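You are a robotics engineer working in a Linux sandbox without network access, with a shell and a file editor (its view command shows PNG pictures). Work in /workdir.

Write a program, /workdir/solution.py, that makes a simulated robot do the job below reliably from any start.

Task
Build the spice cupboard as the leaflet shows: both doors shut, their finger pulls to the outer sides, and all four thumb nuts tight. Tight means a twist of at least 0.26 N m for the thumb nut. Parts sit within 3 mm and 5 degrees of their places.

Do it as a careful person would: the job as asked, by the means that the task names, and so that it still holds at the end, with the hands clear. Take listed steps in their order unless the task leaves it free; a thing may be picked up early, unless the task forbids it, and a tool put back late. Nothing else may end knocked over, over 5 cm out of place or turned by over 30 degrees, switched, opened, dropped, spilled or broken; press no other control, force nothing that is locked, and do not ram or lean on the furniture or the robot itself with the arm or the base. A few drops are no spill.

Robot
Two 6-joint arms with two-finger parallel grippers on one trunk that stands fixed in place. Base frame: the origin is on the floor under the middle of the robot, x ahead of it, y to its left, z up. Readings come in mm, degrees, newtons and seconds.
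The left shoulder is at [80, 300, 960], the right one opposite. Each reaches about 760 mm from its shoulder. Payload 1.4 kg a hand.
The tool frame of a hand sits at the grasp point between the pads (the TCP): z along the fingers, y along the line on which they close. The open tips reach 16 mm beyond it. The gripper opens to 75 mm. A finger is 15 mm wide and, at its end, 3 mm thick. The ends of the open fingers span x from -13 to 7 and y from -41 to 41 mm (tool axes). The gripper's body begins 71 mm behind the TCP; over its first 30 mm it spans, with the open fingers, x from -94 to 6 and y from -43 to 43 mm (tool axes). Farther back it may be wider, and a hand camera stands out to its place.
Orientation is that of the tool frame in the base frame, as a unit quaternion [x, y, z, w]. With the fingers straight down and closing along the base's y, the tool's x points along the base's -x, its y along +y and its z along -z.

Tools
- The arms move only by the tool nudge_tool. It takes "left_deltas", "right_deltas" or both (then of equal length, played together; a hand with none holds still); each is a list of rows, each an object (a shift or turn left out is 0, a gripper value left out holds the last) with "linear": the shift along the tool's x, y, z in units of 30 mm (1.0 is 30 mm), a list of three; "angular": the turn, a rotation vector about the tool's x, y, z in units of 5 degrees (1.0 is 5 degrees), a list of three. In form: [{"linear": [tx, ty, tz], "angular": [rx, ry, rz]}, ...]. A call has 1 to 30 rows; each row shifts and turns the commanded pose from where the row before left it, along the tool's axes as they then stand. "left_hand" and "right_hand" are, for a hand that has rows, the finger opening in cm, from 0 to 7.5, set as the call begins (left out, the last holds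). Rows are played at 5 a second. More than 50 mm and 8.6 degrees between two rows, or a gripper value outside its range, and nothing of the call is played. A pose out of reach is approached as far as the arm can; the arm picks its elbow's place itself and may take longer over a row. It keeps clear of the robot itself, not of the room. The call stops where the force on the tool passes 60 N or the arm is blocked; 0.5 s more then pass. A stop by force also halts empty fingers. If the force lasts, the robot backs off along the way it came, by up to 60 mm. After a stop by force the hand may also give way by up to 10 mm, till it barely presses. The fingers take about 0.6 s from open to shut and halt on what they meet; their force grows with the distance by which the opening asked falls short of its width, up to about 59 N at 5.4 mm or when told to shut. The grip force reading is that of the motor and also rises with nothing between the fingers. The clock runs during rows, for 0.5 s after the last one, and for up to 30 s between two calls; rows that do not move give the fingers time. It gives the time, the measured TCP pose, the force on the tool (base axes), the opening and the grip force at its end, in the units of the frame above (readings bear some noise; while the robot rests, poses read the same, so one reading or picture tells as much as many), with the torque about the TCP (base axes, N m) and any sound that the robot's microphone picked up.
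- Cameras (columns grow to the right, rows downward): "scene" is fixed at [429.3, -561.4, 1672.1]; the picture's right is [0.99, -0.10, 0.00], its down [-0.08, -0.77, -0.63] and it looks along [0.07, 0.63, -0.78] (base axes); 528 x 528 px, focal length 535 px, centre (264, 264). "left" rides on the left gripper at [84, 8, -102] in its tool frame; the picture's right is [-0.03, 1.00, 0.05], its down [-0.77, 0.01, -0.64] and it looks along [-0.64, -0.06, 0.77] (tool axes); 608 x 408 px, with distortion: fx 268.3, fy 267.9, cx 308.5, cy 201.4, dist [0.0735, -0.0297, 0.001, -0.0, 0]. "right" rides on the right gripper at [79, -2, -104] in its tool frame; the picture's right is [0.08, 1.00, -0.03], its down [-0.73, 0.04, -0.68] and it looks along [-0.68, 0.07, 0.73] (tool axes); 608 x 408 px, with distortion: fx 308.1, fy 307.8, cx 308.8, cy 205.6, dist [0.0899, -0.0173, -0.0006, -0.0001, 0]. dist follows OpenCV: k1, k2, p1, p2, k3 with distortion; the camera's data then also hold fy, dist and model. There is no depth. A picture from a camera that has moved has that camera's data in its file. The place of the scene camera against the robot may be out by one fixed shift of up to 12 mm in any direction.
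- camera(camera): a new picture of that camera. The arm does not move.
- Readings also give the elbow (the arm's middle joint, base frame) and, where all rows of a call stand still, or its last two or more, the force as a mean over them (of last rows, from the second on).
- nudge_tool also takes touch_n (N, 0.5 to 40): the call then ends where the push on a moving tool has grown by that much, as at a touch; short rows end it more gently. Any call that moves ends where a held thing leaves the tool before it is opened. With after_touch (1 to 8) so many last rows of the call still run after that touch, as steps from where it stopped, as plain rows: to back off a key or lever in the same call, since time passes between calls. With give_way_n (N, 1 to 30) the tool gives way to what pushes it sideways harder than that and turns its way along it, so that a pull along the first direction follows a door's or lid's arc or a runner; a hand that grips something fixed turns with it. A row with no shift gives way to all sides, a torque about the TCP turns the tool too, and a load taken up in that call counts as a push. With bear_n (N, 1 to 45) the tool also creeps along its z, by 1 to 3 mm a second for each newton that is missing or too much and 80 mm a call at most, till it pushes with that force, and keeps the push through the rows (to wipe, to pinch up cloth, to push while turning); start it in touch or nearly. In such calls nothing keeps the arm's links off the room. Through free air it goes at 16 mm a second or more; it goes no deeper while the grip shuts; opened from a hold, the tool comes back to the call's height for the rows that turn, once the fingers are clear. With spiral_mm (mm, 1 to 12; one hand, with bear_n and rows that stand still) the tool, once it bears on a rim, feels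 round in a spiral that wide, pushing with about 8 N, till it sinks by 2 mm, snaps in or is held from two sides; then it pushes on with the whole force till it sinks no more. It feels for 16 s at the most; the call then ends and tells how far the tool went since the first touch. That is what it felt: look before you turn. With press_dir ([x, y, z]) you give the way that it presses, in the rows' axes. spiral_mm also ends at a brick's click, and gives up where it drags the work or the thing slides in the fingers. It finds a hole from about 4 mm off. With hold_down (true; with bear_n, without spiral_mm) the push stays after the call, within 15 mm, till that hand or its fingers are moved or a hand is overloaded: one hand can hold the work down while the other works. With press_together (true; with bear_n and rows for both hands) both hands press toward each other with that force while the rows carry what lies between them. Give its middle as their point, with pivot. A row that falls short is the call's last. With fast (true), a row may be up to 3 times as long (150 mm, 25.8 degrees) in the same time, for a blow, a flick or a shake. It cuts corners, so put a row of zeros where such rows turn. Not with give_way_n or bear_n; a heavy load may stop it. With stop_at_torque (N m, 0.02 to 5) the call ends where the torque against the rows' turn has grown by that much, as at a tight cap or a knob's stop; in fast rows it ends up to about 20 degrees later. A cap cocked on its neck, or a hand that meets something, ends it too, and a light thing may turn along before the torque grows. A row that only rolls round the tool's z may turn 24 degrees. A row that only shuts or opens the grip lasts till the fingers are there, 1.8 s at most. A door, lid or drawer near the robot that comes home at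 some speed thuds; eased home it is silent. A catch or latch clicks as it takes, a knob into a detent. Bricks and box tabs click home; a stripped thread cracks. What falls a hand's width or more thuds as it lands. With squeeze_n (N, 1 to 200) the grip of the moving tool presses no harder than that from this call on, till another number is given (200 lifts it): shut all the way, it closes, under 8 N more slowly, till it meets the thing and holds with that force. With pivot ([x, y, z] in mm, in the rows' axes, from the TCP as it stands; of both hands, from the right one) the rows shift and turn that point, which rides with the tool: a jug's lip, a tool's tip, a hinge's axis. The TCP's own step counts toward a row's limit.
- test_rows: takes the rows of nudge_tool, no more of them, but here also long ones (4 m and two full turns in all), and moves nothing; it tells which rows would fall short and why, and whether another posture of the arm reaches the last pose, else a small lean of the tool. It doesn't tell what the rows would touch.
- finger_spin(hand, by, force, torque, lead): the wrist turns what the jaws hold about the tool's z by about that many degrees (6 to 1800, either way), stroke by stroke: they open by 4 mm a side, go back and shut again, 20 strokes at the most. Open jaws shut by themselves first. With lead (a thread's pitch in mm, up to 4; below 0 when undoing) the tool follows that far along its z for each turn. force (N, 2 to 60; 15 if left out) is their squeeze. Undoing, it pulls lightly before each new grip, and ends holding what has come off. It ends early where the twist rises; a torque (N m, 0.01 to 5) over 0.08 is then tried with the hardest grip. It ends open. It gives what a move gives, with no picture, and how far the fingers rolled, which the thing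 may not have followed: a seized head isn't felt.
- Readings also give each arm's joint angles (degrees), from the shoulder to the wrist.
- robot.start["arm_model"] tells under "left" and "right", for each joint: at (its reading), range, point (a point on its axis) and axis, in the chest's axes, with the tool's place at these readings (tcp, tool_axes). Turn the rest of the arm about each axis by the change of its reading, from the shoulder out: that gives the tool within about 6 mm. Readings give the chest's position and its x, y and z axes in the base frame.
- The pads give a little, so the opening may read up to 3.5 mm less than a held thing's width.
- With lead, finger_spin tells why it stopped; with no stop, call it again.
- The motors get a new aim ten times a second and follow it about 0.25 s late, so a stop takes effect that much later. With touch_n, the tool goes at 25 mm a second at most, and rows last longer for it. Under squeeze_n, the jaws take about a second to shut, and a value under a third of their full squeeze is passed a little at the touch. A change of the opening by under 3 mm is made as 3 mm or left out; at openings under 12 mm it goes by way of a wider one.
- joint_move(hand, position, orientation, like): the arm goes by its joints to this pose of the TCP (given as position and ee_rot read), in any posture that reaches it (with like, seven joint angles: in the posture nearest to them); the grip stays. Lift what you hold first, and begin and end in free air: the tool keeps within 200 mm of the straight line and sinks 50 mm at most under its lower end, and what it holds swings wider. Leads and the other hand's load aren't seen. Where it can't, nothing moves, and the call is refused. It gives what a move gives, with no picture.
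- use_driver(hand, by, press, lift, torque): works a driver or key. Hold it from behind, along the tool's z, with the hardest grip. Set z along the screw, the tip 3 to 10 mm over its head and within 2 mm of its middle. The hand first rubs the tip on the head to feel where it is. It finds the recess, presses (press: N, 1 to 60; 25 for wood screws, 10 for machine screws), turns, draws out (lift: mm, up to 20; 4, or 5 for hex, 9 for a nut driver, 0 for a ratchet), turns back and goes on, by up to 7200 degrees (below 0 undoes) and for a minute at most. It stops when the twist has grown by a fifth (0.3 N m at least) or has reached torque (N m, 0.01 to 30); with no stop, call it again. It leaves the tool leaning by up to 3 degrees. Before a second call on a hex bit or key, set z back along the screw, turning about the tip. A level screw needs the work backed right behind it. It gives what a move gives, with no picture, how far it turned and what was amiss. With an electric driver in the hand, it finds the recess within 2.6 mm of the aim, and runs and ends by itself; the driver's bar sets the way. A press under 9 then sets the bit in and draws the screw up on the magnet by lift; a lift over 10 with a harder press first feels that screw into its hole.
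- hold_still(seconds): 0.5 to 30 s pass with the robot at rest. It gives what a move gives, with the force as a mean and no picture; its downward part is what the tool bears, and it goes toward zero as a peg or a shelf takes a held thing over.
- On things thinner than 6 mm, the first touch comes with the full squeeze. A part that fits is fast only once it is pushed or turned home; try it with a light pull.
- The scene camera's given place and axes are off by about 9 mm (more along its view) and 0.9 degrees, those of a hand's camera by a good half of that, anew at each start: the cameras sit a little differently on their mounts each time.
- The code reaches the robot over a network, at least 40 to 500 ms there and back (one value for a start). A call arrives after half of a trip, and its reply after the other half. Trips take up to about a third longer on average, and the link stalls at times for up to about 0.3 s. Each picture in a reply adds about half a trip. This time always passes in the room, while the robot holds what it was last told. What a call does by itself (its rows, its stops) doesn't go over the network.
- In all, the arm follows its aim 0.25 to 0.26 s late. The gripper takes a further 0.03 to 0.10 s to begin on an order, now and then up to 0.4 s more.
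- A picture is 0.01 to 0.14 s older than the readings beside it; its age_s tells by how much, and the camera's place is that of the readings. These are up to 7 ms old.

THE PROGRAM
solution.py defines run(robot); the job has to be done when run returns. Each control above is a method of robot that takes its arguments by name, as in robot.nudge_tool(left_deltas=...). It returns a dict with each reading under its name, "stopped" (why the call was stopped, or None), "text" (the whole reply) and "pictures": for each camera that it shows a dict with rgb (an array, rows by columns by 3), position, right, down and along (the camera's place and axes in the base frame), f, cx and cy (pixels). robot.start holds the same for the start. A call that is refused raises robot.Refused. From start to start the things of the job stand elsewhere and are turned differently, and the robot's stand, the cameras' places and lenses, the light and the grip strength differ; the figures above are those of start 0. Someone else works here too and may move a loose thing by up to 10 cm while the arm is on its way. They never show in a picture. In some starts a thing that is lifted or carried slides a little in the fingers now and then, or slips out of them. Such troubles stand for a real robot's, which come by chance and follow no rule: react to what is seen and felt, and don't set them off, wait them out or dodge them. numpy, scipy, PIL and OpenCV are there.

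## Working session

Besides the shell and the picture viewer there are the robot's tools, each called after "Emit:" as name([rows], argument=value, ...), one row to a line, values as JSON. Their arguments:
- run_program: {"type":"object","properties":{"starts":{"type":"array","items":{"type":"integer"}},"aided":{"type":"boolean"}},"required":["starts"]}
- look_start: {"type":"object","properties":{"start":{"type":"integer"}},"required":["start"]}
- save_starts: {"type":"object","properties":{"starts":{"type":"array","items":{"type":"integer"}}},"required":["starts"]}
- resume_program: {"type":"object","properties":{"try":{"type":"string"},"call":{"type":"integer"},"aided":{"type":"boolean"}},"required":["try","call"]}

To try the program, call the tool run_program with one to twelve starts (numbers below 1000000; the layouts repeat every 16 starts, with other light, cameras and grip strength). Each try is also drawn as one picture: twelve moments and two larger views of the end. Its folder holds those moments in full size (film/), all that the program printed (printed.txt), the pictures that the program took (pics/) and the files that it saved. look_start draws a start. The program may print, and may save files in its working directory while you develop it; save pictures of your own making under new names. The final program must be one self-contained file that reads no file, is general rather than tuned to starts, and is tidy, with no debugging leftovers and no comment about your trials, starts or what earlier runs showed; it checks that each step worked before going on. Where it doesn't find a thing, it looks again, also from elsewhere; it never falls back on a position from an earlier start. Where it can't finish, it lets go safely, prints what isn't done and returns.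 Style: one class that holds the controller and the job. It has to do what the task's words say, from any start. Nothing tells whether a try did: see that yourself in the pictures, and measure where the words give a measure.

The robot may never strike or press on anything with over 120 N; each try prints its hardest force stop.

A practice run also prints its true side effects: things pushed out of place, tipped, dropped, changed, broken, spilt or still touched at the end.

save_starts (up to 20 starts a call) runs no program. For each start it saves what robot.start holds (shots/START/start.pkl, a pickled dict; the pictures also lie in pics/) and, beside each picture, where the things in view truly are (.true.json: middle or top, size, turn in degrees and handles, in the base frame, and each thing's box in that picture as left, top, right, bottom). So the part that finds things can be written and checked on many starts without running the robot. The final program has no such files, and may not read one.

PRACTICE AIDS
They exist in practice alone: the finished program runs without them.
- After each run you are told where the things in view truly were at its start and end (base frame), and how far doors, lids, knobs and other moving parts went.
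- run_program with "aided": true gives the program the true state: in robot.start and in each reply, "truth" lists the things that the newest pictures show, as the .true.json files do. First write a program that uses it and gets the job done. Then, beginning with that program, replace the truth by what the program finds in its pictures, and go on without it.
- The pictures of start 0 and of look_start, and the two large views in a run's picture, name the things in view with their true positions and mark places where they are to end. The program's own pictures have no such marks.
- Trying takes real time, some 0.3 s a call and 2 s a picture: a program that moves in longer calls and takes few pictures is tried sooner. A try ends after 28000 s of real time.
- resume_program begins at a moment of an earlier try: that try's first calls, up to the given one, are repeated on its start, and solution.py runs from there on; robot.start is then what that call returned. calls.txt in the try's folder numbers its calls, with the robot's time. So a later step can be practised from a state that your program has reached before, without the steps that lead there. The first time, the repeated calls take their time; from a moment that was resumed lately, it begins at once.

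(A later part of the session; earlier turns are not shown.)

```bash
cd /workdir && cat src/10_state* src/20_vision*
```

```text
class CupboardBuilder:
    """The controller and the job."""

    def __init__(self, robot):
        self.robot = robot
        self.rng = np.random.default_rng(0)
        self.x, self.P = np.zeros(0), np.zeros((0, 0))
        self.size, self.level = self.unknowns([0.04, 10])
        self.scene = self.unknowns([12, 12, 14] + [0.9 * DEG] * 3)
        self.glare = {camera: self.unknowns([0.15])[0] for camera in ("scene", *SIDE)}
        self.arms, self.lenses, self.holds, self.base, self.memory = {}, {}, {}, None, 26
        self.bodies, self.racks, self.views, self.unseen, self.strays = [], [], [], [], []
        for hand in SIDE:
            errors = self.unknowns(np.r_[WOBBLE, OFFSET, 0.3 * SAG, 0.4 * PLAY, TRIM])
            self.x[errors[12:24]] = np.r_[SAG, PLAY]
            self.arms[hand] = Record(
                errors=errors, wobble=errors[:6], mount=self.unknowns([3.5, 3.5, 8] + [0.35 * DEG] * 3),
                fingers=[self.new_body(side + " finger", np.eye(4), [0.15, 0.1, 0.15, 0, 0, 0], hand) for side in SIDE],
                q=None, drift=np.zeros(6), load=None, firm=False, ahead=[])
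        self.read(robot.start)
        for hand, arm in self.arms.items():
            arm.command = forward(hand, arm.q)
            arm.camera = inverse(arm.command) @ self.given_pose(robot.start["pictures"][hand])
            for x, z in ((250, 760), (450, 760), (350, 960)):
                self.trust(hand, shift(x, shoulder(hand)[1], z) @ FINGERS_DOWN)
        self.first_doubt = self.P.copy()

    # ------------------------------------------------------------ what is known

    def unknowns(self, spreads):
        """Adds unknowns to the filter and returns their indices."""
        first = len(self.x)
        self.x = np.r_[self.x, np.zeros(len(spreads))]
        self.P = np.pad(self.P, (0, len(spreads)))
        index = np.arange(first, len(self.x))
        self.loosen(index, spreads)
        return index

    def loosen(self, index, spreads, keep=1.0):
        """Keeps this share of some unknowns and adds fresh doubt to them."""
        keep = np.broadcast_to(keep, len(index))
        self.x[index] *= keep
        self.P[index] *= keep[:, None]
        self.P[:, index] *= keep
        self.P[index, index] += np.square(spreads)

    @property
    def scale(self):
        return 1 + self.x[self.size]

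    @property
    def bench(self):
        return BENCH_GUESS + self.x[self.level]

    def size_of(self, body):
        return 1 + body.shape.scaled * self.x[self.size]

    def new_body(self, kind, pose, spreads, parent="bench"):
        body = Record(number=len(self.x), kind=kind, placed=False, shape=SHAPES[kind], index=self.unknowns(np.zeros(6)))
        self.attach(body, parent, pose, spreads)
        return body

    def attach(self, body, parent, pose, spreads):
        """Gives a body a new pose on the bench, the base or a hand; spreads in mm and degrees."""
        body.parent, body.pose = parent, pose
        self.loosen(body.index, np.r_[spreads[:3], np.multiply(spreads[3:], DEG)], keep=0.0)

    def doubt(self, body, spreads):
        """Adds doubt to a body's pose; to a held body's along the axes of the tool."""
        held = isinstance(body.parent, str) and body.parent in SIDE
        M = twists(inverse(body.pose) if held else np.eye(4)) * np.r_[spreads[:3], np.multiply(spreads[3:], DEG)]
        self.P[np.ix_(body.index, body.index)] += M @ M.T

    @staticmethod
    def sharpened(hand, q, tool, turn_weight):
        """Rounded joint angles, made finer by a reading of the tool's pose."""
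        frames, weight = links(hand, q), np.repeat([turn_weight / 140, turn_weight], 3)
        J = weight[:, None] * joint_twists(inverse(frames[-1]) @ frames)
        return q + J.T @ np.linalg.solve(J @ J.T + np.eye(6), weight * six_of(inverse(frames[-1]) @ tool))

    def read(self, reply, shaken=None):
        """Takes in a reply's readings."""
        self.reply = reply
        for hand, arm in self.arms.items():
            j, side = reply[hand + "_joint angles"], SIDE[hand]
            q = np.array([-side * j[0], j[1], j[3], j[4], side * (j[5] - 90), side * j[6]]) * DEG
            tool = shift(*reply[hand + "_position"])
            tool[:3, :3] = Rotation.from_quat(reply[hand + "_ee_rot"]).as_matrix()
            q = self.sharpened(hand, q, tool, 0.7)
            if arm.q is not None and (hand == shaken or np.abs(q - arm.q).max() > 0.12 * DEG):
                moved = np.abs(q - arm.q) / DEG + 2 * (hand == shaken)
                arm.drift = np.clip(arm.drift + (q - arm.q) / (0.4 * DEG), -1, 1) * (hand != shaken)
                keep = np.exp(-moved / 10 - moved.max() / 40)
                self.loosen(arm.wobble, WOBBLE * np.sqrt(1 - keep ** 2), keep)
            self.set_posture(hand, q, reply[hand + "_opening"], arm.drift)

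    def set_posture(self, hand, q, opening, drift):
        arm = self.arms[hand]
        arm.q, arm.opening, arm.drift = q, opening, drift
        for finger, side in zip(arm.fingers, SIDE.values()):
            finger.pose = shift(0, side * opening / 2, 0)

    def postures(self):
        return {hand: (arm.q, arm.opening, arm.drift) for hand, arm in self.arms.items()}

    def error_terms(self, hand, q, drift=0.0):
        """How each of an arm's unknowns moves its joints from their readings."""
        frames = shift(*-shoulder(hand)) @ links(hand, q)
        J = joint_twists(frames)
        weight = frames[-1] @ [-CRANK, 0, -105, 1]
        lever = J[..., 4, :] * weight[..., :1] - J[..., 3, :] * weight[..., 1:2] - J[..., 2, :]
        weighted = np.swapaxes(J, -1, -2) * np.repeat([1e-6, 0.1], 3)
        trim = np.linalg.solve(weighted @ J + 1e-6 * np.eye(6), weighted)
        needed = np.abs(trim @ self.x[self.arms[hand].errors[24:]]).max(-1)
        factors = (1.0, 1.0, lever / [1, 500, 400, 150, 100, 50], np.clip(lever / 5 - drift, -1, 1))
        return np.concatenate([np.broadcast_to(f, q.shape)[..., None] * np.eye(6) for f in factors]
                              + [trim / np.maximum(1, needed / TRIM_LIMIT)[..., None, None]], -1)

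    def joint_error(self, hand, q, drift=0.0):
        return self.error_terms(hand, q, drift) @ self.x[self.arms[hand].errors]

    def as_read(self, hand, q):
        """The readings that go with these true joint angles."""
        read = np.array(q)
        for share in (1, 1, 1, 0.7, 0.7, 0.7, 0.7):
            read = read + share * (q - self.joint_error(hand, read) - read)
        return read

    def joints(self, hand):
        """The true joint angles."""
        arm = self.arms[hand]
        return arm.q + self.joint_error(hand, arm.q, arm.drift)

    def trust(self, hand, tool):
        """An arm reads about true with its fingers down, straight ahead of its shoulder."""
        T, J = self.hand_frame(hand, backward(hand, tool))
        gain, self.P = self.narrowed(twists(shift(*-T[:3, 3]))[:3] @ J, np.full(3, 1.8 ** -2))
        self.x = self.x + gain(tool[:3, 3] + UP - T[:3, 3])

    def frame(self, what):
        """The true pose of the bench, a hand or a body, and its twist for each unknown."""
        if not isinstance(what, str):
            T, J = self.frame(what.parent)
            T = T @ what.pose @ motion(self.x[what.index])
            J[:, what.index] = twists(T)
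            return T, J
        if what == "bench":
            J = np.zeros((6, len(self.x)))
            J[2, self.level] = 1
            return shift(0, 0, self.bench), J
        return self.hand_frame(what, self.arms[what].q)

    def hand_frame(self, hand, q):
        arm, J = self.arms[hand], np.zeros((6, len(self.x)))
        terms = self.error_terms(hand, q, arm.drift)
        frames = links(hand, q + terms @ self.x[arm.errors])
        J[:, arm.errors] = joint_twists(frames) @ terms
        return frames[-1], J

    def where(self, what):
        return self.frame(what)[0]

    def sized(self, T):
        """A pose between drawn parts at their true size."""
        T = np.array(T)
        T[..., :3, 3] *= self.scale
        return T

    def middle(self, body):
        return carry(self.where(body), [body.shape.middle * self.size_of(body)])[0]

    def solids(self, body):
        return body.shape.solids * (1, 1, 1, self.size_of(body)) @ inverse(self.where(body))

    def lens_pose(self, hand):
        return self.arms[hand].camera @ motion(self.x[self.arms[hand].mount])

    def hand_blocks(self, hand, tool, opening):
        """The gripper as convex blocks, each a pair of planes and corners; first what its own camera sees."""
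        fingers = [tool @ np.diag([1, side, 1, 1]) @ shift(0, opening / 2, 0) for side in (1, -1)]
        return ([(FINGER_PLANES @ inverse(T), carry(T, FINGER)) for T in fingers]
                + [block(b, tool) for b in [box((-95, 8), opening / 2 + 28, (-70, -55))] + HAND_BOXES]
                + [block(CAMERA_BOX, tool @ self.lens_pose(hand))])

    def arm_blocks(self, hand, q, opening):
        frames = links(hand, q)
        return self.hand_blocks(hand, frames[6], opening) + [block(b, frames[j]) for j, b in ARM_BOXES]

    # ------------------------------------------------------------ seeing

    @staticmethod
    def given_pose(picture):
        T = shift(*picture["position"])
        T[:3, :3] = Rotation.from_matrix(np.c_[picture["right"], picture["down"], picture["along"]]).as_matrix()
        return T

    def prepare(self, camera, picture):
        """A picture with its lens data and, for each direction, the distance to the nearest edge."""
        rgb = np.asarray(picture["rgb"], np.float32)
        smooth = cv2.GaussianBlur(rgb, (0, 0), 0.9)
        gx, gy = cv2.Sobel(smooth, -1, 1, 0, scale=1 / 8), cv2.Sobel(smooth, -1, 0, 1, scale=1 / 8)
        best = (gx ** 2 + gy ** 2).argmax(-1)[..., None]
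        gx, gy = np.take_along_axis(gx, best, -1)[..., 0], np.take_along_axis(gy, best, -1)[..., 0]
        grain = max(0.5, float(np.percentile(np.hypot(gx, gy)[::3, ::3], 40)))
        found = cv2.Canny((gx * 64).astype(np.int16), (gy * 64).astype(np.int16),
                          64 * (1 + 1.5 * grain), 64 * (2 + 2.5 * grain), L2gradient=True) > 0
        angle = np.arctan2(gx[found], -gy[found])
        distance = np.empty((DIRECTIONS,) + found.shape, np.float32)
        for k in range(DIRECTIONS):
            free = np.ones(found.shape, np.uint8)
            free[found] = np.abs(np.sin(angle - k * np.pi / DIRECTIONS)) > np.sin(19 * DEG)
            distance[k] = cv2.distanceTransform(free, cv2.DIST_L2, 3)
        red, green, blue = np.moveaxis(smooth + 8, -1, 0)
        colours = {"blue": (blue > 1.35 * red) & (blue > 1.1 * green),
                   "pink": (red > 1.25 * green) & (blue > 0.9 * green) & (red > blue),
                   "dark": red < 0.6 * cv2.blur(red, (61, 61))}
        return Record(camera=camera, given=self.given_pose(picture), rgb=rgb.astype(np.uint8), grain=grain, colours=colours,
                      distance=(np.minimum(distance, 25) * 10).astype(np.uint8),
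                      focal=np.array([picture["f"], picture.get("fy", picture["f"])]),
                      centre=np.array([picture["cx"], picture["cy"]]) - 0.5,
                      lens=np.array(picture.get("dist", np.zeros(5))), pose=None, arms=self.postures())

    def camera_frame(self, view):
        if view.pose is not None:
            T, J = self.frame("bench")
            return T @ view.pose, J
        if view.camera == "scene":
            T, J, index = view.given, np.zeros((6, len(self.x))), self.scene
        else:
            T, J = self.hand_frame(view.camera, view.arms[view.camera][0])
            T, index = T @ self.arms[view.camera].camera, self.arms[view.camera].mount
        T = T @ motion(self.x[index])
        J[:, index] = twists(T)
        return T, J

    @staticmethod
    def project(view, pose, points, border=3):
        """Pixels of world points, and which of them fall inside the picture."""
        c = (points - pose[:3, 3]) @ pose[:3, :3]
        depth = np.maximum(c[..., 2], 1.0)
        x, y = c[..., 0] / depth, c[..., 1] / depth
        r2 = np.minimum(x * x + y * y, 2.5)
        k1, k2, p1, p2, k3 = view.lens
        gain = 1 + r2 * (k1 + r2 * (k2 + r2 * k3)) + 2 * (p1 * y + p2 * x)
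        pixels = np.stack([x * gain + p2 * r2, y * gain + p1 * r2], -1) * view.focal + view.centre
        high, wide = view.rgb.shape[:2]
        u, v = pixels[..., 0], pixels[..., 1]
        inside = (depth > 15) & (r2 < 2.5) & (np.minimum(u, v) > border)
        return pixels, inside & (u < wide - 1 - border) & (v < high - 1 - border)

    @staticmethod
    def hidden(eye, points, solids):
        """Which points lie behind any of the convex solids."""
        out = np.zeros(len(points), bool)
        points = np.c_[points, np.ones(len(points))].astype(np.float32)
        for planes, a in zip(solids.astype(np.float32), (solids @ np.r_[eye, 1]).astype(np.float32)):
            facing = a > 0
            if facing.any():
                behind = np.flatnonzero((planes[facing] @ points.T).max(0) < 0)
                if len(behind):
                    b = planes @ points[behind].T
                    t = a[:, None] / (a[:, None] - b + 1e-9)
                    leaves = np.where(b[~facing] > 0, t[~facing], 1).min(0)
                    out[behind[t[facing].max(0) < leaves]] = True
        return out

    def screens(self, view):
        """All that can hide something in this view."""
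        solids = [self.solids(body) + (0, 0, 0, 0.25) for body in self.bodies + self.racks]
        for hand, (q, opening, _) in view.arms.items():
            planes = np.array([b[0] for b in self.arm_blocks(hand, q + self.joint_error(hand, q), opening)])
            solids.append(planes[:4] - (0, 0, 0, 0.5) if hand == view.camera else planes - (0, 0, 0, 1.5))
        return np.concatenate(solids)

    def edge_points(self, body, rows, eye):
        """World middles and directions of some of a body's edge pieces."""
        T, size = self.where(body), self.size_of(body)
        points, along = carry(T, rows[:, :3] * size), rows[:, 3:6] @ T[:3, :3].T
        return points + unit(np.cross(along, points - eye)) * rows[:, 7:] * size, along

    def visible(self, view, bodies):
        """For each body that shows, which of its edge pieces do."""
        pose = self.camera_frame(view)[0]
        eye = pose[:3, 3]
        points = np.concatenate([self.edge_points(body, body.shape.edges, eye)[0] for body in bodies])
        counts = [len(body.shape.edges) for body in bodies]
        radius = np.abs(np.concatenate([body.shape.edges[:, 7:] for body in bodies]))
        seen = self.project(view, pose, points)[1]
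        test = seen & np.repeat([len(body.shape.solids) > 0 for body in bodies], counts)
        if test.any():
            probes = points + unit(eye - points) * 3 * radius.clip(0, 3)
            seen[test] = ~self.hidden(eye, probes[test], self.screens(view))
        return [(body, np.flatnonzero(s)) for body, s in zip(bodies, np.split(seen, np.cumsum(counts))) if s.sum() >= 4]

    def outline(self, view, shown):
        """Where the shown edge pieces should be in the picture, and how the unknowns move them."""
        pose, camera_twists = self.camera_frame(view)
        columns = []
        for number, (body, which) in enumerate(shown):
            rows = body.shape.edges[which]
            T, J = self.frame(body)
            points, along = self.edge_points(body, rows, pose[:3, 3])
            probed = self.project(view, pose, points[:, None] + np.r_[np.zeros((1, 3)), 0.1 * np.eye(3)])[0]
            G = np.swapaxes(probed[:, 1:] - probed[:, :1], 1, 2) * 10
            A = (np.concatenate([G, np.cross(points[:, None], G)], -1).reshape(-1, 6) @ (J - camera_twists))
            if view.pose is None:
                A[:, self.size] = (G @ (rows[:, :3] @ T[:3, :3].T)[..., None]).ravel() * body.shape.scaled
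            span = (G @ along[..., None])[..., 0] * rows[:, 6:7]
            columns.append((probed[:, 0], span, A.reshape(len(rows), 2, -1), body.shape.labels[which] + 1000 * number))
        pixels, span, A, label = (np.concatenate(c) for c in zip(*columns))
        length = 2 * np.linalg.norm(span, axis=1)
        return Record(view=view, pixels=pixels, span=span, normal=unit(span)[:, ::-1] * (-1, 1), A=A, length=length,
                      share=length / (12 + np.bincount(label, length)[label] / 4))

    @staticmethod
    def direction_bins(span):
        return np.round(np.arctan2(span[..., 1], span[..., 0]) * DIRECTIONS / np.pi).astype(int) % DIRECTIONS

    def search(self, outlines):
        """Within what the filter allows, the change of the unknowns that lays the outlines on edges."""
        length, A, pixels, span = (np.concatenate([getattr(e, name) for e in outlines])
                                   for name in ("length", "A", "pixels", "span"))
        pick = np.sort(self.rng.choice(len(length), min(len(length), 220), replace=False, p=length / length.sum()))
        ends = np.searchsorted(pick, np.cumsum([0] + [len(e.length) for e in outlines]))
        A = A[pick].reshape(-1, len(self.x))
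        used = np.flatnonzero(np.abs(A).max(0) > 1e-9)
        values, vectors = np.linalg.eigh(self.P[np.ix_(used, used)])
        U, S, _ = np.linalg.svd(A[:, used] @ (vectors * np.sqrt(values.clip(0))), full_matrices=False)
        reach = S / np.sqrt(len(pick))
        n = min(6, int((reach > 0.3).sum()))
        if reach[0] < 0.7:
            return np.zeros(len(self.x))
        modes, reach = (U[:, :n] * S[:n]).T.astype(np.float32), reach[:n]
        bins = self.direction_bins(span[pick])
        weight = np.minimum(length[pick], 6).astype(np.float32)
        rest = (pixels[pick] + 0.5).astype(np.float32)

        def score(z, tolerance):
            at = ((z.astype(np.float32) @ modes).reshape(len(z), -1, 2) + rest).astype(np.int32)
            near = np.maximum(0, 1 - np.arange(256, dtype=np.float32) / (10 * tolerance))
            total = 0
            for e, a, b in zip(outlines, ends, ends[1:]):
                high, wide = e.view.rgb.shape[:2]
                cells = (bins[a:b] * high + at[:, a:b, 1].clip(0, high - 1)) * wide + at[:, a:b, 0].clip(0, wide - 1)
                total = total + near[e.view.distance.ravel()[cells]] @ weight[a:b]
            return total / weight.sum() - 0.003 * (z ** 2).sum(1)

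        count = int(np.clip(np.prod(1 + reach / 1.5) * 60, 150, 6000))
        z = np.r_[np.zeros((1, n)), self.rng.normal(0, 1.4, (count, n))]
        tolerance = np.clip(reach[0] / 2.5, 2.0, 9.0)
        for keep in (24, 16, 10, 6, 4, 3, 2, 1)[0 if reach[0] > 4 else 3:]:
            ranked = z[np.argsort(-score(z, tolerance))[:400]]
            best = []
            while len(ranked) and len(best) < keep:
                best.append(ranked[0])
                ranked = ranked[np.linalg.norm((ranked - ranked[0]) * reach, axis=1) > tolerance]
            step = np.minimum(0.35 * tolerance / reach, 0.7)
            z = np.r_[best, np.repeat(best, 100, 0) + self.rng.normal(0, 1, (100 * len(best), n)) * step
                      * self.rng.uniform(0.2, 1, (100 * len(best), 1))]
            tolerance = max(2.0, tolerance * 0.72)
        z = z[score(z, tolerance).argmax()]
        return self.P @ (A.T @ (U[:, :n] @ (z / S[:n])))

    @staticmethod
    def measure(view, edges, window):
        """Across each edge piece: how far the picture's edge lies, how clear it is, and its bright side."""
        steps = np.arange(-5, 5.01, 0.5)
        at = (edges.pixels[:, None, None] + edges.normal[:, None, None] * steps[:, None, None]
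              + edges.span[:, None, None] * np.linspace(-0.75, 0.75, 5)[:, None])
        at = at.reshape(len(at), -1, 2).astype(np.float32)
        profile = cv2.remap(view.rgb.astype(np.float32), at, None, cv2.INTER_CUBIC, borderMode=cv2.BORDER_REPLICATE)
        profile = profile.reshape(len(at), len(steps), 5, 3).mean(2)
        slope = (profile[:, 3:] - profile[:, :-3]) / 1.5
        steps = steps[3:] - 0.75
        strength = np.sqrt((slope ** 2).mean(-1))
        left, middle, right = strength[:, :-2], strength[:, 1:-1], strength[:, 2:]
        peak = (middle >= left) & (middle > right) & (middle > 1.2 + 1.2 * view.grain)
        peak &= middle > 0.2 * strength.max(1, keepdims=True)
        merit = peak * np.sqrt(middle) * np.exp(-0.5 * (steps[1:-1] / window) ** 2)
        k = (np.arange(len(at)), merit.argmax(1))
        offset = steps[1:-1][k[1]] + 0.25 * (right[k] - left[k]) / np.maximum(2 * middle[k] - left[k] - right[k], 1e-6)
        clarity = peak[k] * middle[k] / (middle[k] + 3 + 2 * view.grain)
        return np.where(peak[k], offset, 9.0), clarity, np.tanh(slope[:, 1:-1][k].mean(-1) / 25)

    def narrowed(self, H, weight):
        """The Kalman gain of these measurements, as a function, and the doubt that they leave."""
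        used = np.flatnonzero(np.abs(H).max(0) > 1e-9)
        H = H[:, used]
        information = H.T @ (H * weight[:, None])
        K = self.P[:, used] @ np.linalg.inv(np.eye(len(used)) + information @ self.P[np.ix_(used, used)])
        P = self.P - K @ information @ self.P[used]
        return lambda offset: K @ (H.T @ (weight * offset)), (P + P.T) / 2

    def refine(self, sights, start):
        """An iterated Kalman update from this first guess; nothing is committed."""
        prior = self.x
        self.x = prior + start
        for window in (1.8, 1.2, 0.9, 0.8):
            outlines = [self.outline(*sight) for sight in sights]
            for e in outlines:
                offset, clarity, bright = self.measure(e.view, e, window)
                glare = self.glare[e.view.camera]
                e.H = (e.normal[:, None] @ e.A)[:, 0]
                e.H[:, glare] = -bright * (e.view.pose is None)
                e.offset = offset + bright * self.x[glare]
                e.weight = e.share * clarity * np.maximum(0, 1 - (e.offset / (2 * window)) ** 2) ** 2 / 0.35 ** 2
            H, offset, weight, length = (np.concatenate([getattr(e, name) for e in outlines])
                                         for name in ("H", "offset", "weight", "length"))
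            gain, P = self.narrowed(H, weight)
            self.x = prior + gain(offset + H @ (self.x - prior))
        x, self.x = self.x, prior
        return Record(x=x, P=P, outlines=outlines, extent=length.sum(),
                      quality=length @ (np.abs(offset) < 0.8) / length.sum())

    def match(self, views, bodies):
        """Fits these bodies together to the pictures."""
        prior, start = self.x, np.zeros(len(self.x))
        for first in (True, False):
            self.x = prior + start
            sights = [(view, shown) for view in views if (shown := self.visible(view, bodies))]
            self.x = prior
            if not sights:
                return Record(quality=0.0, extent=0.0)
            if first:
                start = self.search([self.outline(*sight) for sight in sights])
            if not start.any():
                break
        return self.refine(sights, start)
```

```bash
cd /workdir && cat src/25_find*
```

```text
    # ------------------------------------------------------------ finding

    def fixed(self, views):
        """Earlier views, each with its camera held where it was found to be."""
        return [Record(**{**vars(view), "pose": view.place}) for view in views]

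    def level_map(self, views, grid, height, tolerance, colour=None):
        """For a level plane over the bench: how well the views agree on an edge (in each direction) or a colour."""
        bench = self.where("bench")
        points = carry(bench, np.dstack([*grid, np.full(grid[0].shape, height)]).reshape(-1, 3))
        points = points.reshape(grid[0].shape + (3,))
        angles = np.arange(DIRECTIONS) * np.pi / DIRECTIONS
        total = np.zeros((1 if colour else DIRECTIONS,) + grid[0].shape, np.float32)
        count = np.full(grid[0].shape, 0.7, np.float32)
        for view in views:
            pose = self.camera_frame(view)[0]
            coarse = points[2::4, 2::4]
            middle, seen = self.project(view, pose, coarse)
            seen[seen] = ~self.hidden(pose[:3, 3], coarse[seen], self.screens(view))
            slopes = np.stack([self.project(view, pose, coarse + bench[:3, k])[0] - middle for k in (0, 1)], -2)
            bins = self.direction_bins(np.c_[np.cos(angles), np.sin(angles)] @ slopes)
            i, j = np.nonzero(seen.repeat(4, 0).repeat(4, 1))
            pixels, inside = self.project(view, pose, points[i, j])
            i, j, (u, v) = i[inside], j[inside], (pixels[inside] + 0.5).astype(int).T
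            weight = np.minimum(1, np.abs(np.linalg.det(slopes)) * 5).astype(np.float32)[i // 4, j // 4]
            if colour:
                value = view.colours[colour][v, u]
            else:
                near = np.maximum(0, 1 - view.distance * np.float32(0.1 / tolerance))
                chance = np.array([cv2.blur(n[::4, ::4], (9, 9)) for n in near])
                k = bins[i // 4, j // 4].T
                value = near[k, v, u] - 0.7 * chance[k, v // 4, u // 4]
            total[:, i, j] += value * weight
            count[i, j] += weight
        return total / count

    def guesses(self, kind, views, rest, area, yaws, tolerance=3.0):
        """Likely poses of a part that rests so on the bench, by its level edges and its colour; the best first."""
        form = SHAPES[kind]
        size = self.scale ** form.scaled
        points, along = carry(rest, form.edges[:, :3] * size), form.edges[:, 3:6] @ rest[:3, :3].T
        solids = form.solids * (1, 1, 1, size) @ inverse(rest) + (0, 0, 0, 0.25)
        upper = (np.abs(along[:, 2]) < 0.2) & (np.bincount(form.labels, np.abs(along[:, 2]))[form.labels] < 3)
        for eye in corners(lambda a, b: np.array([700 * a, 700 * b, 2000])):
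            upper &= ~self.hidden(eye, points, solids)
        reach = np.cumsum(form.edges[:, 6] * upper)
        n = int(np.clip(reach[-1] / 6, 24, 100))
        chosen = np.searchsorted(reach, (np.arange(n) + 0.5) / n * reach[-1])
        pieces = [(points[k], np.arctan2(along[k, 1], along[k, 0]), None) for k in chosen]
        if form.colour:
            name, end = form.colour
            spots = np.linspace(end, np.multiply(end, (1, -1, 1)), 10)
            pieces += [(point, 0, name) for point in carry(rest, spots * size)]
        pad = 2 + int(np.linalg.norm(points[:, :2], axis=1).max() / CELL)
        inner = (np.diff(area, axis=0)[0] / CELL).astype(int)
        grid = (np.indices((inner + 2 * pad + 4) // 4 * 4) - pad) * CELL + area[0][:, None, None]
        maps, found = {}, []
        for yaw in yaws:
            score = np.zeros(inner, np.float32)
            for point, angle, colour in pieces:
                key = round(point[2] / 5), colour
                if key not in maps:
                    maps[key] = self.level_map(views, grid, point[2], tolerance, colour)
                i, j = np.round(turn(2, yaw)[:2, :2] @ point[:2] / CELL).astype(int) + pad
                layer = maps[key][round((angle + yaw) * DIRECTIONS / np.pi) % len(maps[key])]
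                score += layer[i:i + inner[0], j:j + inner[1]]
            peaks = (score == cv2.dilate(score, np.ones((7, 7)))) & (score > max(0.07 * n, 0.5 * score.max()))
            found += [(score[i, j] / n, *(area[0] + CELL * np.array([i, j])), yaw) for i, j in np.argwhere(peaks)]
        return [(score, shift(x, y, 0) @ turn(2, yaw) @ rest) for score, x, y, yaw in sorted(found, reverse=True)[:400]]

    def erase(self, views, bodies):
        """Takes the edges that these bodies account for out of the views."""
        for view in views:
            shown = self.visible(view, bodies)
            if shown:
                e = self.outline(view, shown)
                view.distance = view.distance.copy()
                for middle, span, k in zip(e.pixels, e.span, self.direction_bins(e.span)):
                    ends = np.round([middle - span, middle + span]).astype(int).tolist()
                    for layer in range(k - 2, k + 3):
                        cv2.line(view.distance[layer % DIRECTIONS], *ends, 60, 4)

    def overlaps(self, body, pose):
        """Whether the body would lie inside another one."""
        out = body.shape.edges[:, :3] - body.shape.middle
        points = carry(self.where("bench") @ pose, (body.shape.middle + out - 4 * unit(out)) * self.size_of(body))
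        others = [self.solids(other) for other in self.bodies + self.racks if other is not body]
        return bool(others) and (depth_in(np.concatenate(others), points) > 1.0).mean() > 0.03

    def locate(self, body, views, guesses, spreads, tries=5):
        """Fits the body from each of the best distinct guesses; gives the fits, the best first."""
        fold = SYMMETRY.get(body.kind, 1) % 24
        tried, fits = [], []
        for score, guess in guesses:
            if any(np.linalg.norm(guess[:3, 3] - T[:3, 3]) < 0.15 * body.shape.radius + 5
                   and np.cos(fold * (heading(guess @ inverse(T)))) > 0.8 for T in tried) or self.overlaps(body, guess):
                continue
            tried.append(guess)
            self.attach(body, "bench", guess, spreads)
            fit = self.match(views, [body])
            fit.merit, fit.guess = fit.quality * fit.extent / (fit.extent + 40) + 0.3 * score, guess
            fits += [fit] if fit.extent else []
            if len(tried) == tries:
                break
        return sorted(fits, key=lambda f: -f.merit)

    def take_in(self, kind, views, guesses, spreads, tries=4):
        """Adds a thing to what is known, if the views, each by itself, bear out one of the guesses."""
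        body = self.new_body(kind, np.eye(4), spreads)
        self.bodies.append(body)
        best = Record(merit=FOUND, pose=None)
        for fit in self.locate(body, views, guesses, spreads, tries)[:2]:
            self.attach(body, "bench", fit.guess @ motion(fit.x[body.index]), np.minimum(spreads, (1.2, 1.2, 1.2, 0.5, 0.5, 0.4)))
            single = [self.match([e.view], [body]) for e in sorted(fit.outlines, key=lambda e: -e.length.sum())[:6]]
            merit = sum(f.quality * f.extent for f in single) / (100 + sum(f.extent for f in single))
            self.note(kind, fit.merit, merit, body.pose)
            best = max(best, Record(merit=(merit + fit.merit) / 2, pose=body.pose), key=lambda f: f.merit)
        if best.pose is None:
            self.bodies.remove(body)
            self.x, self.P = self.x[:-6], self.P[:-6, :-6]
            return None
        self.attach(body, "bench", best.pose, np.multiply(spreads, 0.5))
        return body

    def note(self, *a):
        pass

    def area(self, x, y):
        """The bounds on the bench of a region that is given from the base."""
        tips = carry(inverse(self.where("bench")) @ self.where(self.base), box_corners(box(x, y, 0)))
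        return np.array([tips.min(0), tips.max(0)])[:, :2]

    def discover(self, kind, views, area=None):
        """Looks for one more thing of this kind in these views."""
        views = self.fixed(views)
        self.erase(views, self.bodies + self.racks)
        name = "full " + kind if kind in SLOTS else kind
        height, spreads = RESTING.get(kind, RESTING["flat"])
        area = self.area(*REGIONS.get(kind, WHOLE_BENCH)) if area is None else area
        yaws = np.arange(0, 2 * np.pi / SYMMETRY.get(kind, 1), 6 / SHAPES[kind].radius)
        guesses = self.guesses(name, views, shift(0, 0, height * self.scale), area, yaws, 1 + spreads[0])
        guesses = [g for g in guesses if np.hypot(g[1][0, 3] - 60, abs(g[1][1, 3]) - 300) < 810]
        body = self.take_in(name, views, guesses, spreads)
        if body and kind in SLOTS:
            self.racks.append(self.bodies.pop())
            body.kind, body.shape = kind, SHAPES[kind]
            parts = [self.new_body(part, self.sized(T), RACK_PLAY[part], body) for part, T in SLOTS[kind]]
            self.bodies += parts
            for part in parts:
                self.accept(self.match(views, [part]))
        return body

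    def find_leaflet(self):
        foot = inverse(self.where("bench")) @ self.where(self.base) @ shift(0, 0, -BASE_TOP)
        guesses = [(0.3, foot @ shift(x, y, 0) @ turn(1, 30 * DEG)) for x in (118, 162) for y in (-70, -25, 25, 70)]
        if self.take_in("leaflet", self.fixed(self.views), guesses, (14, 18, 1, 0.3, 0.5, 3), len(guesses)):
            self.racks.append(self.bodies.pop())
        else:
            self.unseen.append(block(box((-10, 100), 290, (0, 284)), self.where("bench") @ guesses[0][1] @ shift(0, 70, 0)))

    # ------------------------------------------------------------ looking

    def accept(self, fit):
        good = fit.quality > 0.45 + 8 / (fit.extent + 10)
        if good:
            self.x, self.P = fit.x, fit.P
        return good

    def register(self, view, focus=None):
        """Fits the known parts to a view. Tells whether it bears out the part in focus."""
        arm = self.arms.get(view.camera)
        if arm and arm.opening > 2 and not arm.load:
            self.accept(self.match([view], arm.fingers))
        others = [body for body in self.bodies if body is not focus]
        if others:
            self.accept(self.match([view], others))
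        seen = False
        if focus:
            fit, before = self.match([view], [focus]), self.P.copy()
            if fit.quality < 0.6:
                self.doubt(focus, (4, 3, 4, 2, 3, 2))
                fit = max(fit, self.match([view], [focus]), key=lambda f: f.quality + 0.15 * (f is fit))
                self.P = before
            seen = self.accept(fit)
        view.place = inverse(self.where("bench")) @ self.camera_frame(view)[0]
        return seen

    def look(self, camera, focus=None):
        picture = self.robot.camera(camera=camera)["pictures"][camera]
        if camera in SIDE:
            arm = self.arms[camera]
            arm.q = self.sharpened(camera, arm.q, self.given_pose(picture) @ inverse(arm.camera), 6.0)
        self.lenses[camera] = self.prepare(camera, picture)
        self.views = self.views[1 - self.memory:] + [self.lenses[camera]]
        return self.register(self.views[-1], focus)

    def recalibrate(self):
        """Goes through all views again, starting from what is known by now."""
        now = self.postures()
        self.P[:] = 0
        self.P[:len(self.first_doubt), :len(self.first_doubt)] = self.first_doubt / 2
        for body in self.bodies:
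            self.doubt(body, (3, 3, 0.3, 0.1, 0.1, 1) if body is self.base else (2, 2, 0.7, 0.5, 0.5, 1))
        for view in self.views:
            for hand, posture in view.arms.items():
                self.set_posture(hand, *posture)
                self.loosen(self.arms[hand].wobble, WOBBLE, keep=0.0)
            self.register(view)
        for hand, posture in now.items():
            self.set_posture(hand, *posture)

    def viewpoints(self, hand, target, distance, slopes):
        """Clear postures in which the hand's camera has the target beside its fingers, and where it then is."""
        toward = np.arctan2(*(target - shoulder(hand))[1::-1])
        swing, slope, roll, far = self.rng.uniform((-1.5, slopes[0] * DEG, -1, 0.85), (1.5, slopes[1] * DEG, 1, 1.4), (2500, 4)).T
        sight = shift(*target) @ turn(2, toward + swing) @ turn(1, -slope) @ turn(2, roll) @ shift(0, 0, far * distance)
        q, room = self.reach(hand, sight @ turn(1, 24 * DEG) @ FINGERS_DOWN @ shift(*-self.lens_pose(hand)[:3, 3]))
        keep = np.flatnonzero(room > 3 * DEG)[:250]
        keep = keep[self.clearance(hand, q[keep], AJAR, self.obstacles() + self.other_arm(hand)) > 20]
        return q[keep], sight[keep, :3, 3]

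    def look_over(self, hand, target, distance=370.0, focus=None):
        """Looks down on a spot from a side from which it has not been seen lately."""
        for slopes in ((10, 45), (45, 65)):
            q, eyes = self.viewpoints(hand, target, distance * (1 + slopes[0] / 200), slopes)
            if len(q):
                earlier = carry(self.where("bench"), [view.place[:3, 3] for view in self.views])
                novelty = np.linalg.norm(eyes[:, None] - earlier, axis=2).min(1).clip(0, 0.35 * distance)
                costs = 0.15 * effort(q, self.joints(hand)) + 0.3 * np.linalg.norm(eyes - target, axis=1) - novelty
                return self.look_from(hand, q, costs, focus)
        return False

    def look_from(self, hand, postures, costs, focus):
        """Looks from the cheapest of these postures that the arm can get to."""
        return any(self.travel(hand, q, AJAR, False) for q in postures[np.argsort(costs)[:3]]) and self.look(hand, focus)

    def offset_terms(self, part, points):
        """How the unknowns move these points of a part against the base."""
        (T, J), base = self.frame(part), self.frame(self.base)[1]
        return np.concatenate([np.diag([1, 1, 0.5]) @ twists(shift(*-p))[:3] @ (J - base) for p in carry(T, points)])

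    def watch(self, hand, part, points):
        """Brings a hand's camera to where it tells most about these points of a part, and looks."""
        terms, now = self.offset_terms(part, points), self.postures()[hand]
        spots = carry(self.where(part), points)
        postures = np.concatenate([self.viewpoints(hand, spot, distance, (20, 95))[0][:12]
                                   for spot, distance in ((spots.mean(0), 230), (spots[0], 210), (spots[-1], 210), (spots.mean(0), 330))])

        def doubt_left(q):
            self.set_posture(hand, q - self.joint_error(hand, q), AJAR, now[2])
            view = Record(**{**vars(self.lenses[hand]), "arms": self.postures()})
            shown = self.visible(view, [part] + [body for body in self.bodies if body.placed and body is not part])
            if not shown:
                return np.inf
            e = self.outline(view, shown)
            H = (e.normal[:, None] @ e.A)[:, 0]
            return np.sqrt(np.trace(terms @ self.narrowed(H, 2 * e.share)[1] @ terms.T) / len(points))

        self.loosen(self.arms[hand].wobble, WOBBLE, keep=0.0)
        costs = [doubt_left(q) * (2000 + effort(q, now[0]) + effort(q, UPRIGHT)) for q in postures]
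        self.set_posture(hand, *now)
        return self.look_from(hand, postures, costs, part)

    def park(self, hand, insist=True):
        tool = shift(215, 400 * SIDE[hand], 1030) @ turn(2, 30 * DEG * SIDE[hand]) @ turn(1, -15 * DEG) @ FINGERS_DOWN
        goal = backward(hand, tool)
        if effort(goal, self.joints(hand)) > 30 and not self.arms[hand].load:
            self.travel(hand, goal, insist=insist)

    def find_base(self):
        """Finds the base with its rods while the arms' errors are still unknown."""
        self.base = self.new_body("base", np.eye(4), np.zeros(6))
        self.base.placed = True
        for y, swing, hand in [(y, swing, hand) for y, swing in ((200, -12), (120, -30), (330, 10)) for hand in SIDE]:
            tool = shift(340, y * SIDE[hand], 1020) @ turn(2, swing * DEG * SIDE[hand]) @ turn(1, -10 * DEG) @ FINGERS_DOWN
            self.travel(hand, self.reach(hand, tool)[0], AJAR)
            self.look(hand)
            views = self.views[-1:]
            eye = (inverse(self.where("bench")) @ self.camera_frame(views[0])[0])[:3, 3]
            guesses = [g for z in np.linspace(-50, 50, 5) + BASE_TOP for g in self.guesses(
                "base", views, shift(0, 0, z), np.array([[380, -200], [750, 400]]), np.arange(-36, 37, 4) * DEG, 6)[:30]]
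            for _, T in guesses:
                T[:3, 3] = eye + (T[:3, 3] - eye) * (BASE_TOP - eye[2]) / (T[2, 3] - eye[2])
            self.bodies = [self.base]
            fits = self.locate(self.base, views, sorted(guesses, key=lambda g: -g[0]), (25, 25, 0.3, 0.1, 0.1, 4))
            if fits and fits[0].merit > 0.66 and self.accept(fits[0]):
                self.base.pose = fits[0].guess
                return hand
            self.bodies = []
            self.park(hand)
        raise RuntimeError("the base was not found")

    def survey(self):
        """Finds everything, and measures the arms' errors against the base."""
        self.unseen = [block(box((200, 1500), 1500, (0, 945)), np.eye(4)), block(box((680, 1500), 1500, (0, 1000)), np.eye(4))]
        for hand in SIDE:
            self.look(hand)
            self.park(hand)
        first = self.find_base()
        for hand in (first, OTHER[first]):
            for x, y in SURVEY_SPOTS[hand]:
                self.look_over(hand, carry(self.where(self.base), [(x, y, 0)])[0])
            self.park(hand)
        self.look("scene")
        self.unseen = [block(box(700, (-1500, -570), (-30, 110)), self.where(self.base))]
        self.recalibrate()
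        self.recalibrate()
        missing = [kind for kind in (*SLOTS, "shelf") if not self.discover(kind, self.views)]
        self.recalibrate()
        self.recalibrate()
        self.find_leaflet()
        missing = [kind for kind in missing + ["top", "rail", "track"] if not self.discover(kind, self.views)]
        for _ in range(4):
            self.discover("nut", self.views)
        for kind in missing:
            self.search_for(kind)

    def search_for(self, kind, near=None):
        """Looks for a thing from new places: first around a spot, then all over the bench."""
        spots = carry(self.where(self.base), [(x, y, 0) for x, y in sorted(SEARCH_SPOTS, key=lambda p: -p[1] * LIES.get(kind, 0))])
        for spot in spots if near is None else np.r_[[near], spots]:
            hand = "left" if spot[1] > 0 else "right"
            self.park(OTHER[hand])
            for _ in range(3):
                self.look_over(hand, np.r_[spot[:2], self.bench], 300.0)
            body = self.discover(kind, self.views[-3:], spot[:2] + np.array([[-210], [210]]))
            if body:
                return body
        raise RuntimeError(f"no {kind} was found")

    def refind(self, part):
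        """Finds a part again that is not where it was."""
        spot = self.middle(part)
        hand = "left" if spot[1] > 0 else "right"
        self.park(OTHER[hand])
        self.doubt(part, (4, 4, 1, 1, 1, 3))
        if not (self.look_over(hand, spot, 260.0, part) and self.look_over(hand, spot, 260.0, part)):
            self.bodies.remove(part)
            self.search_for(part.kind, spot)
```

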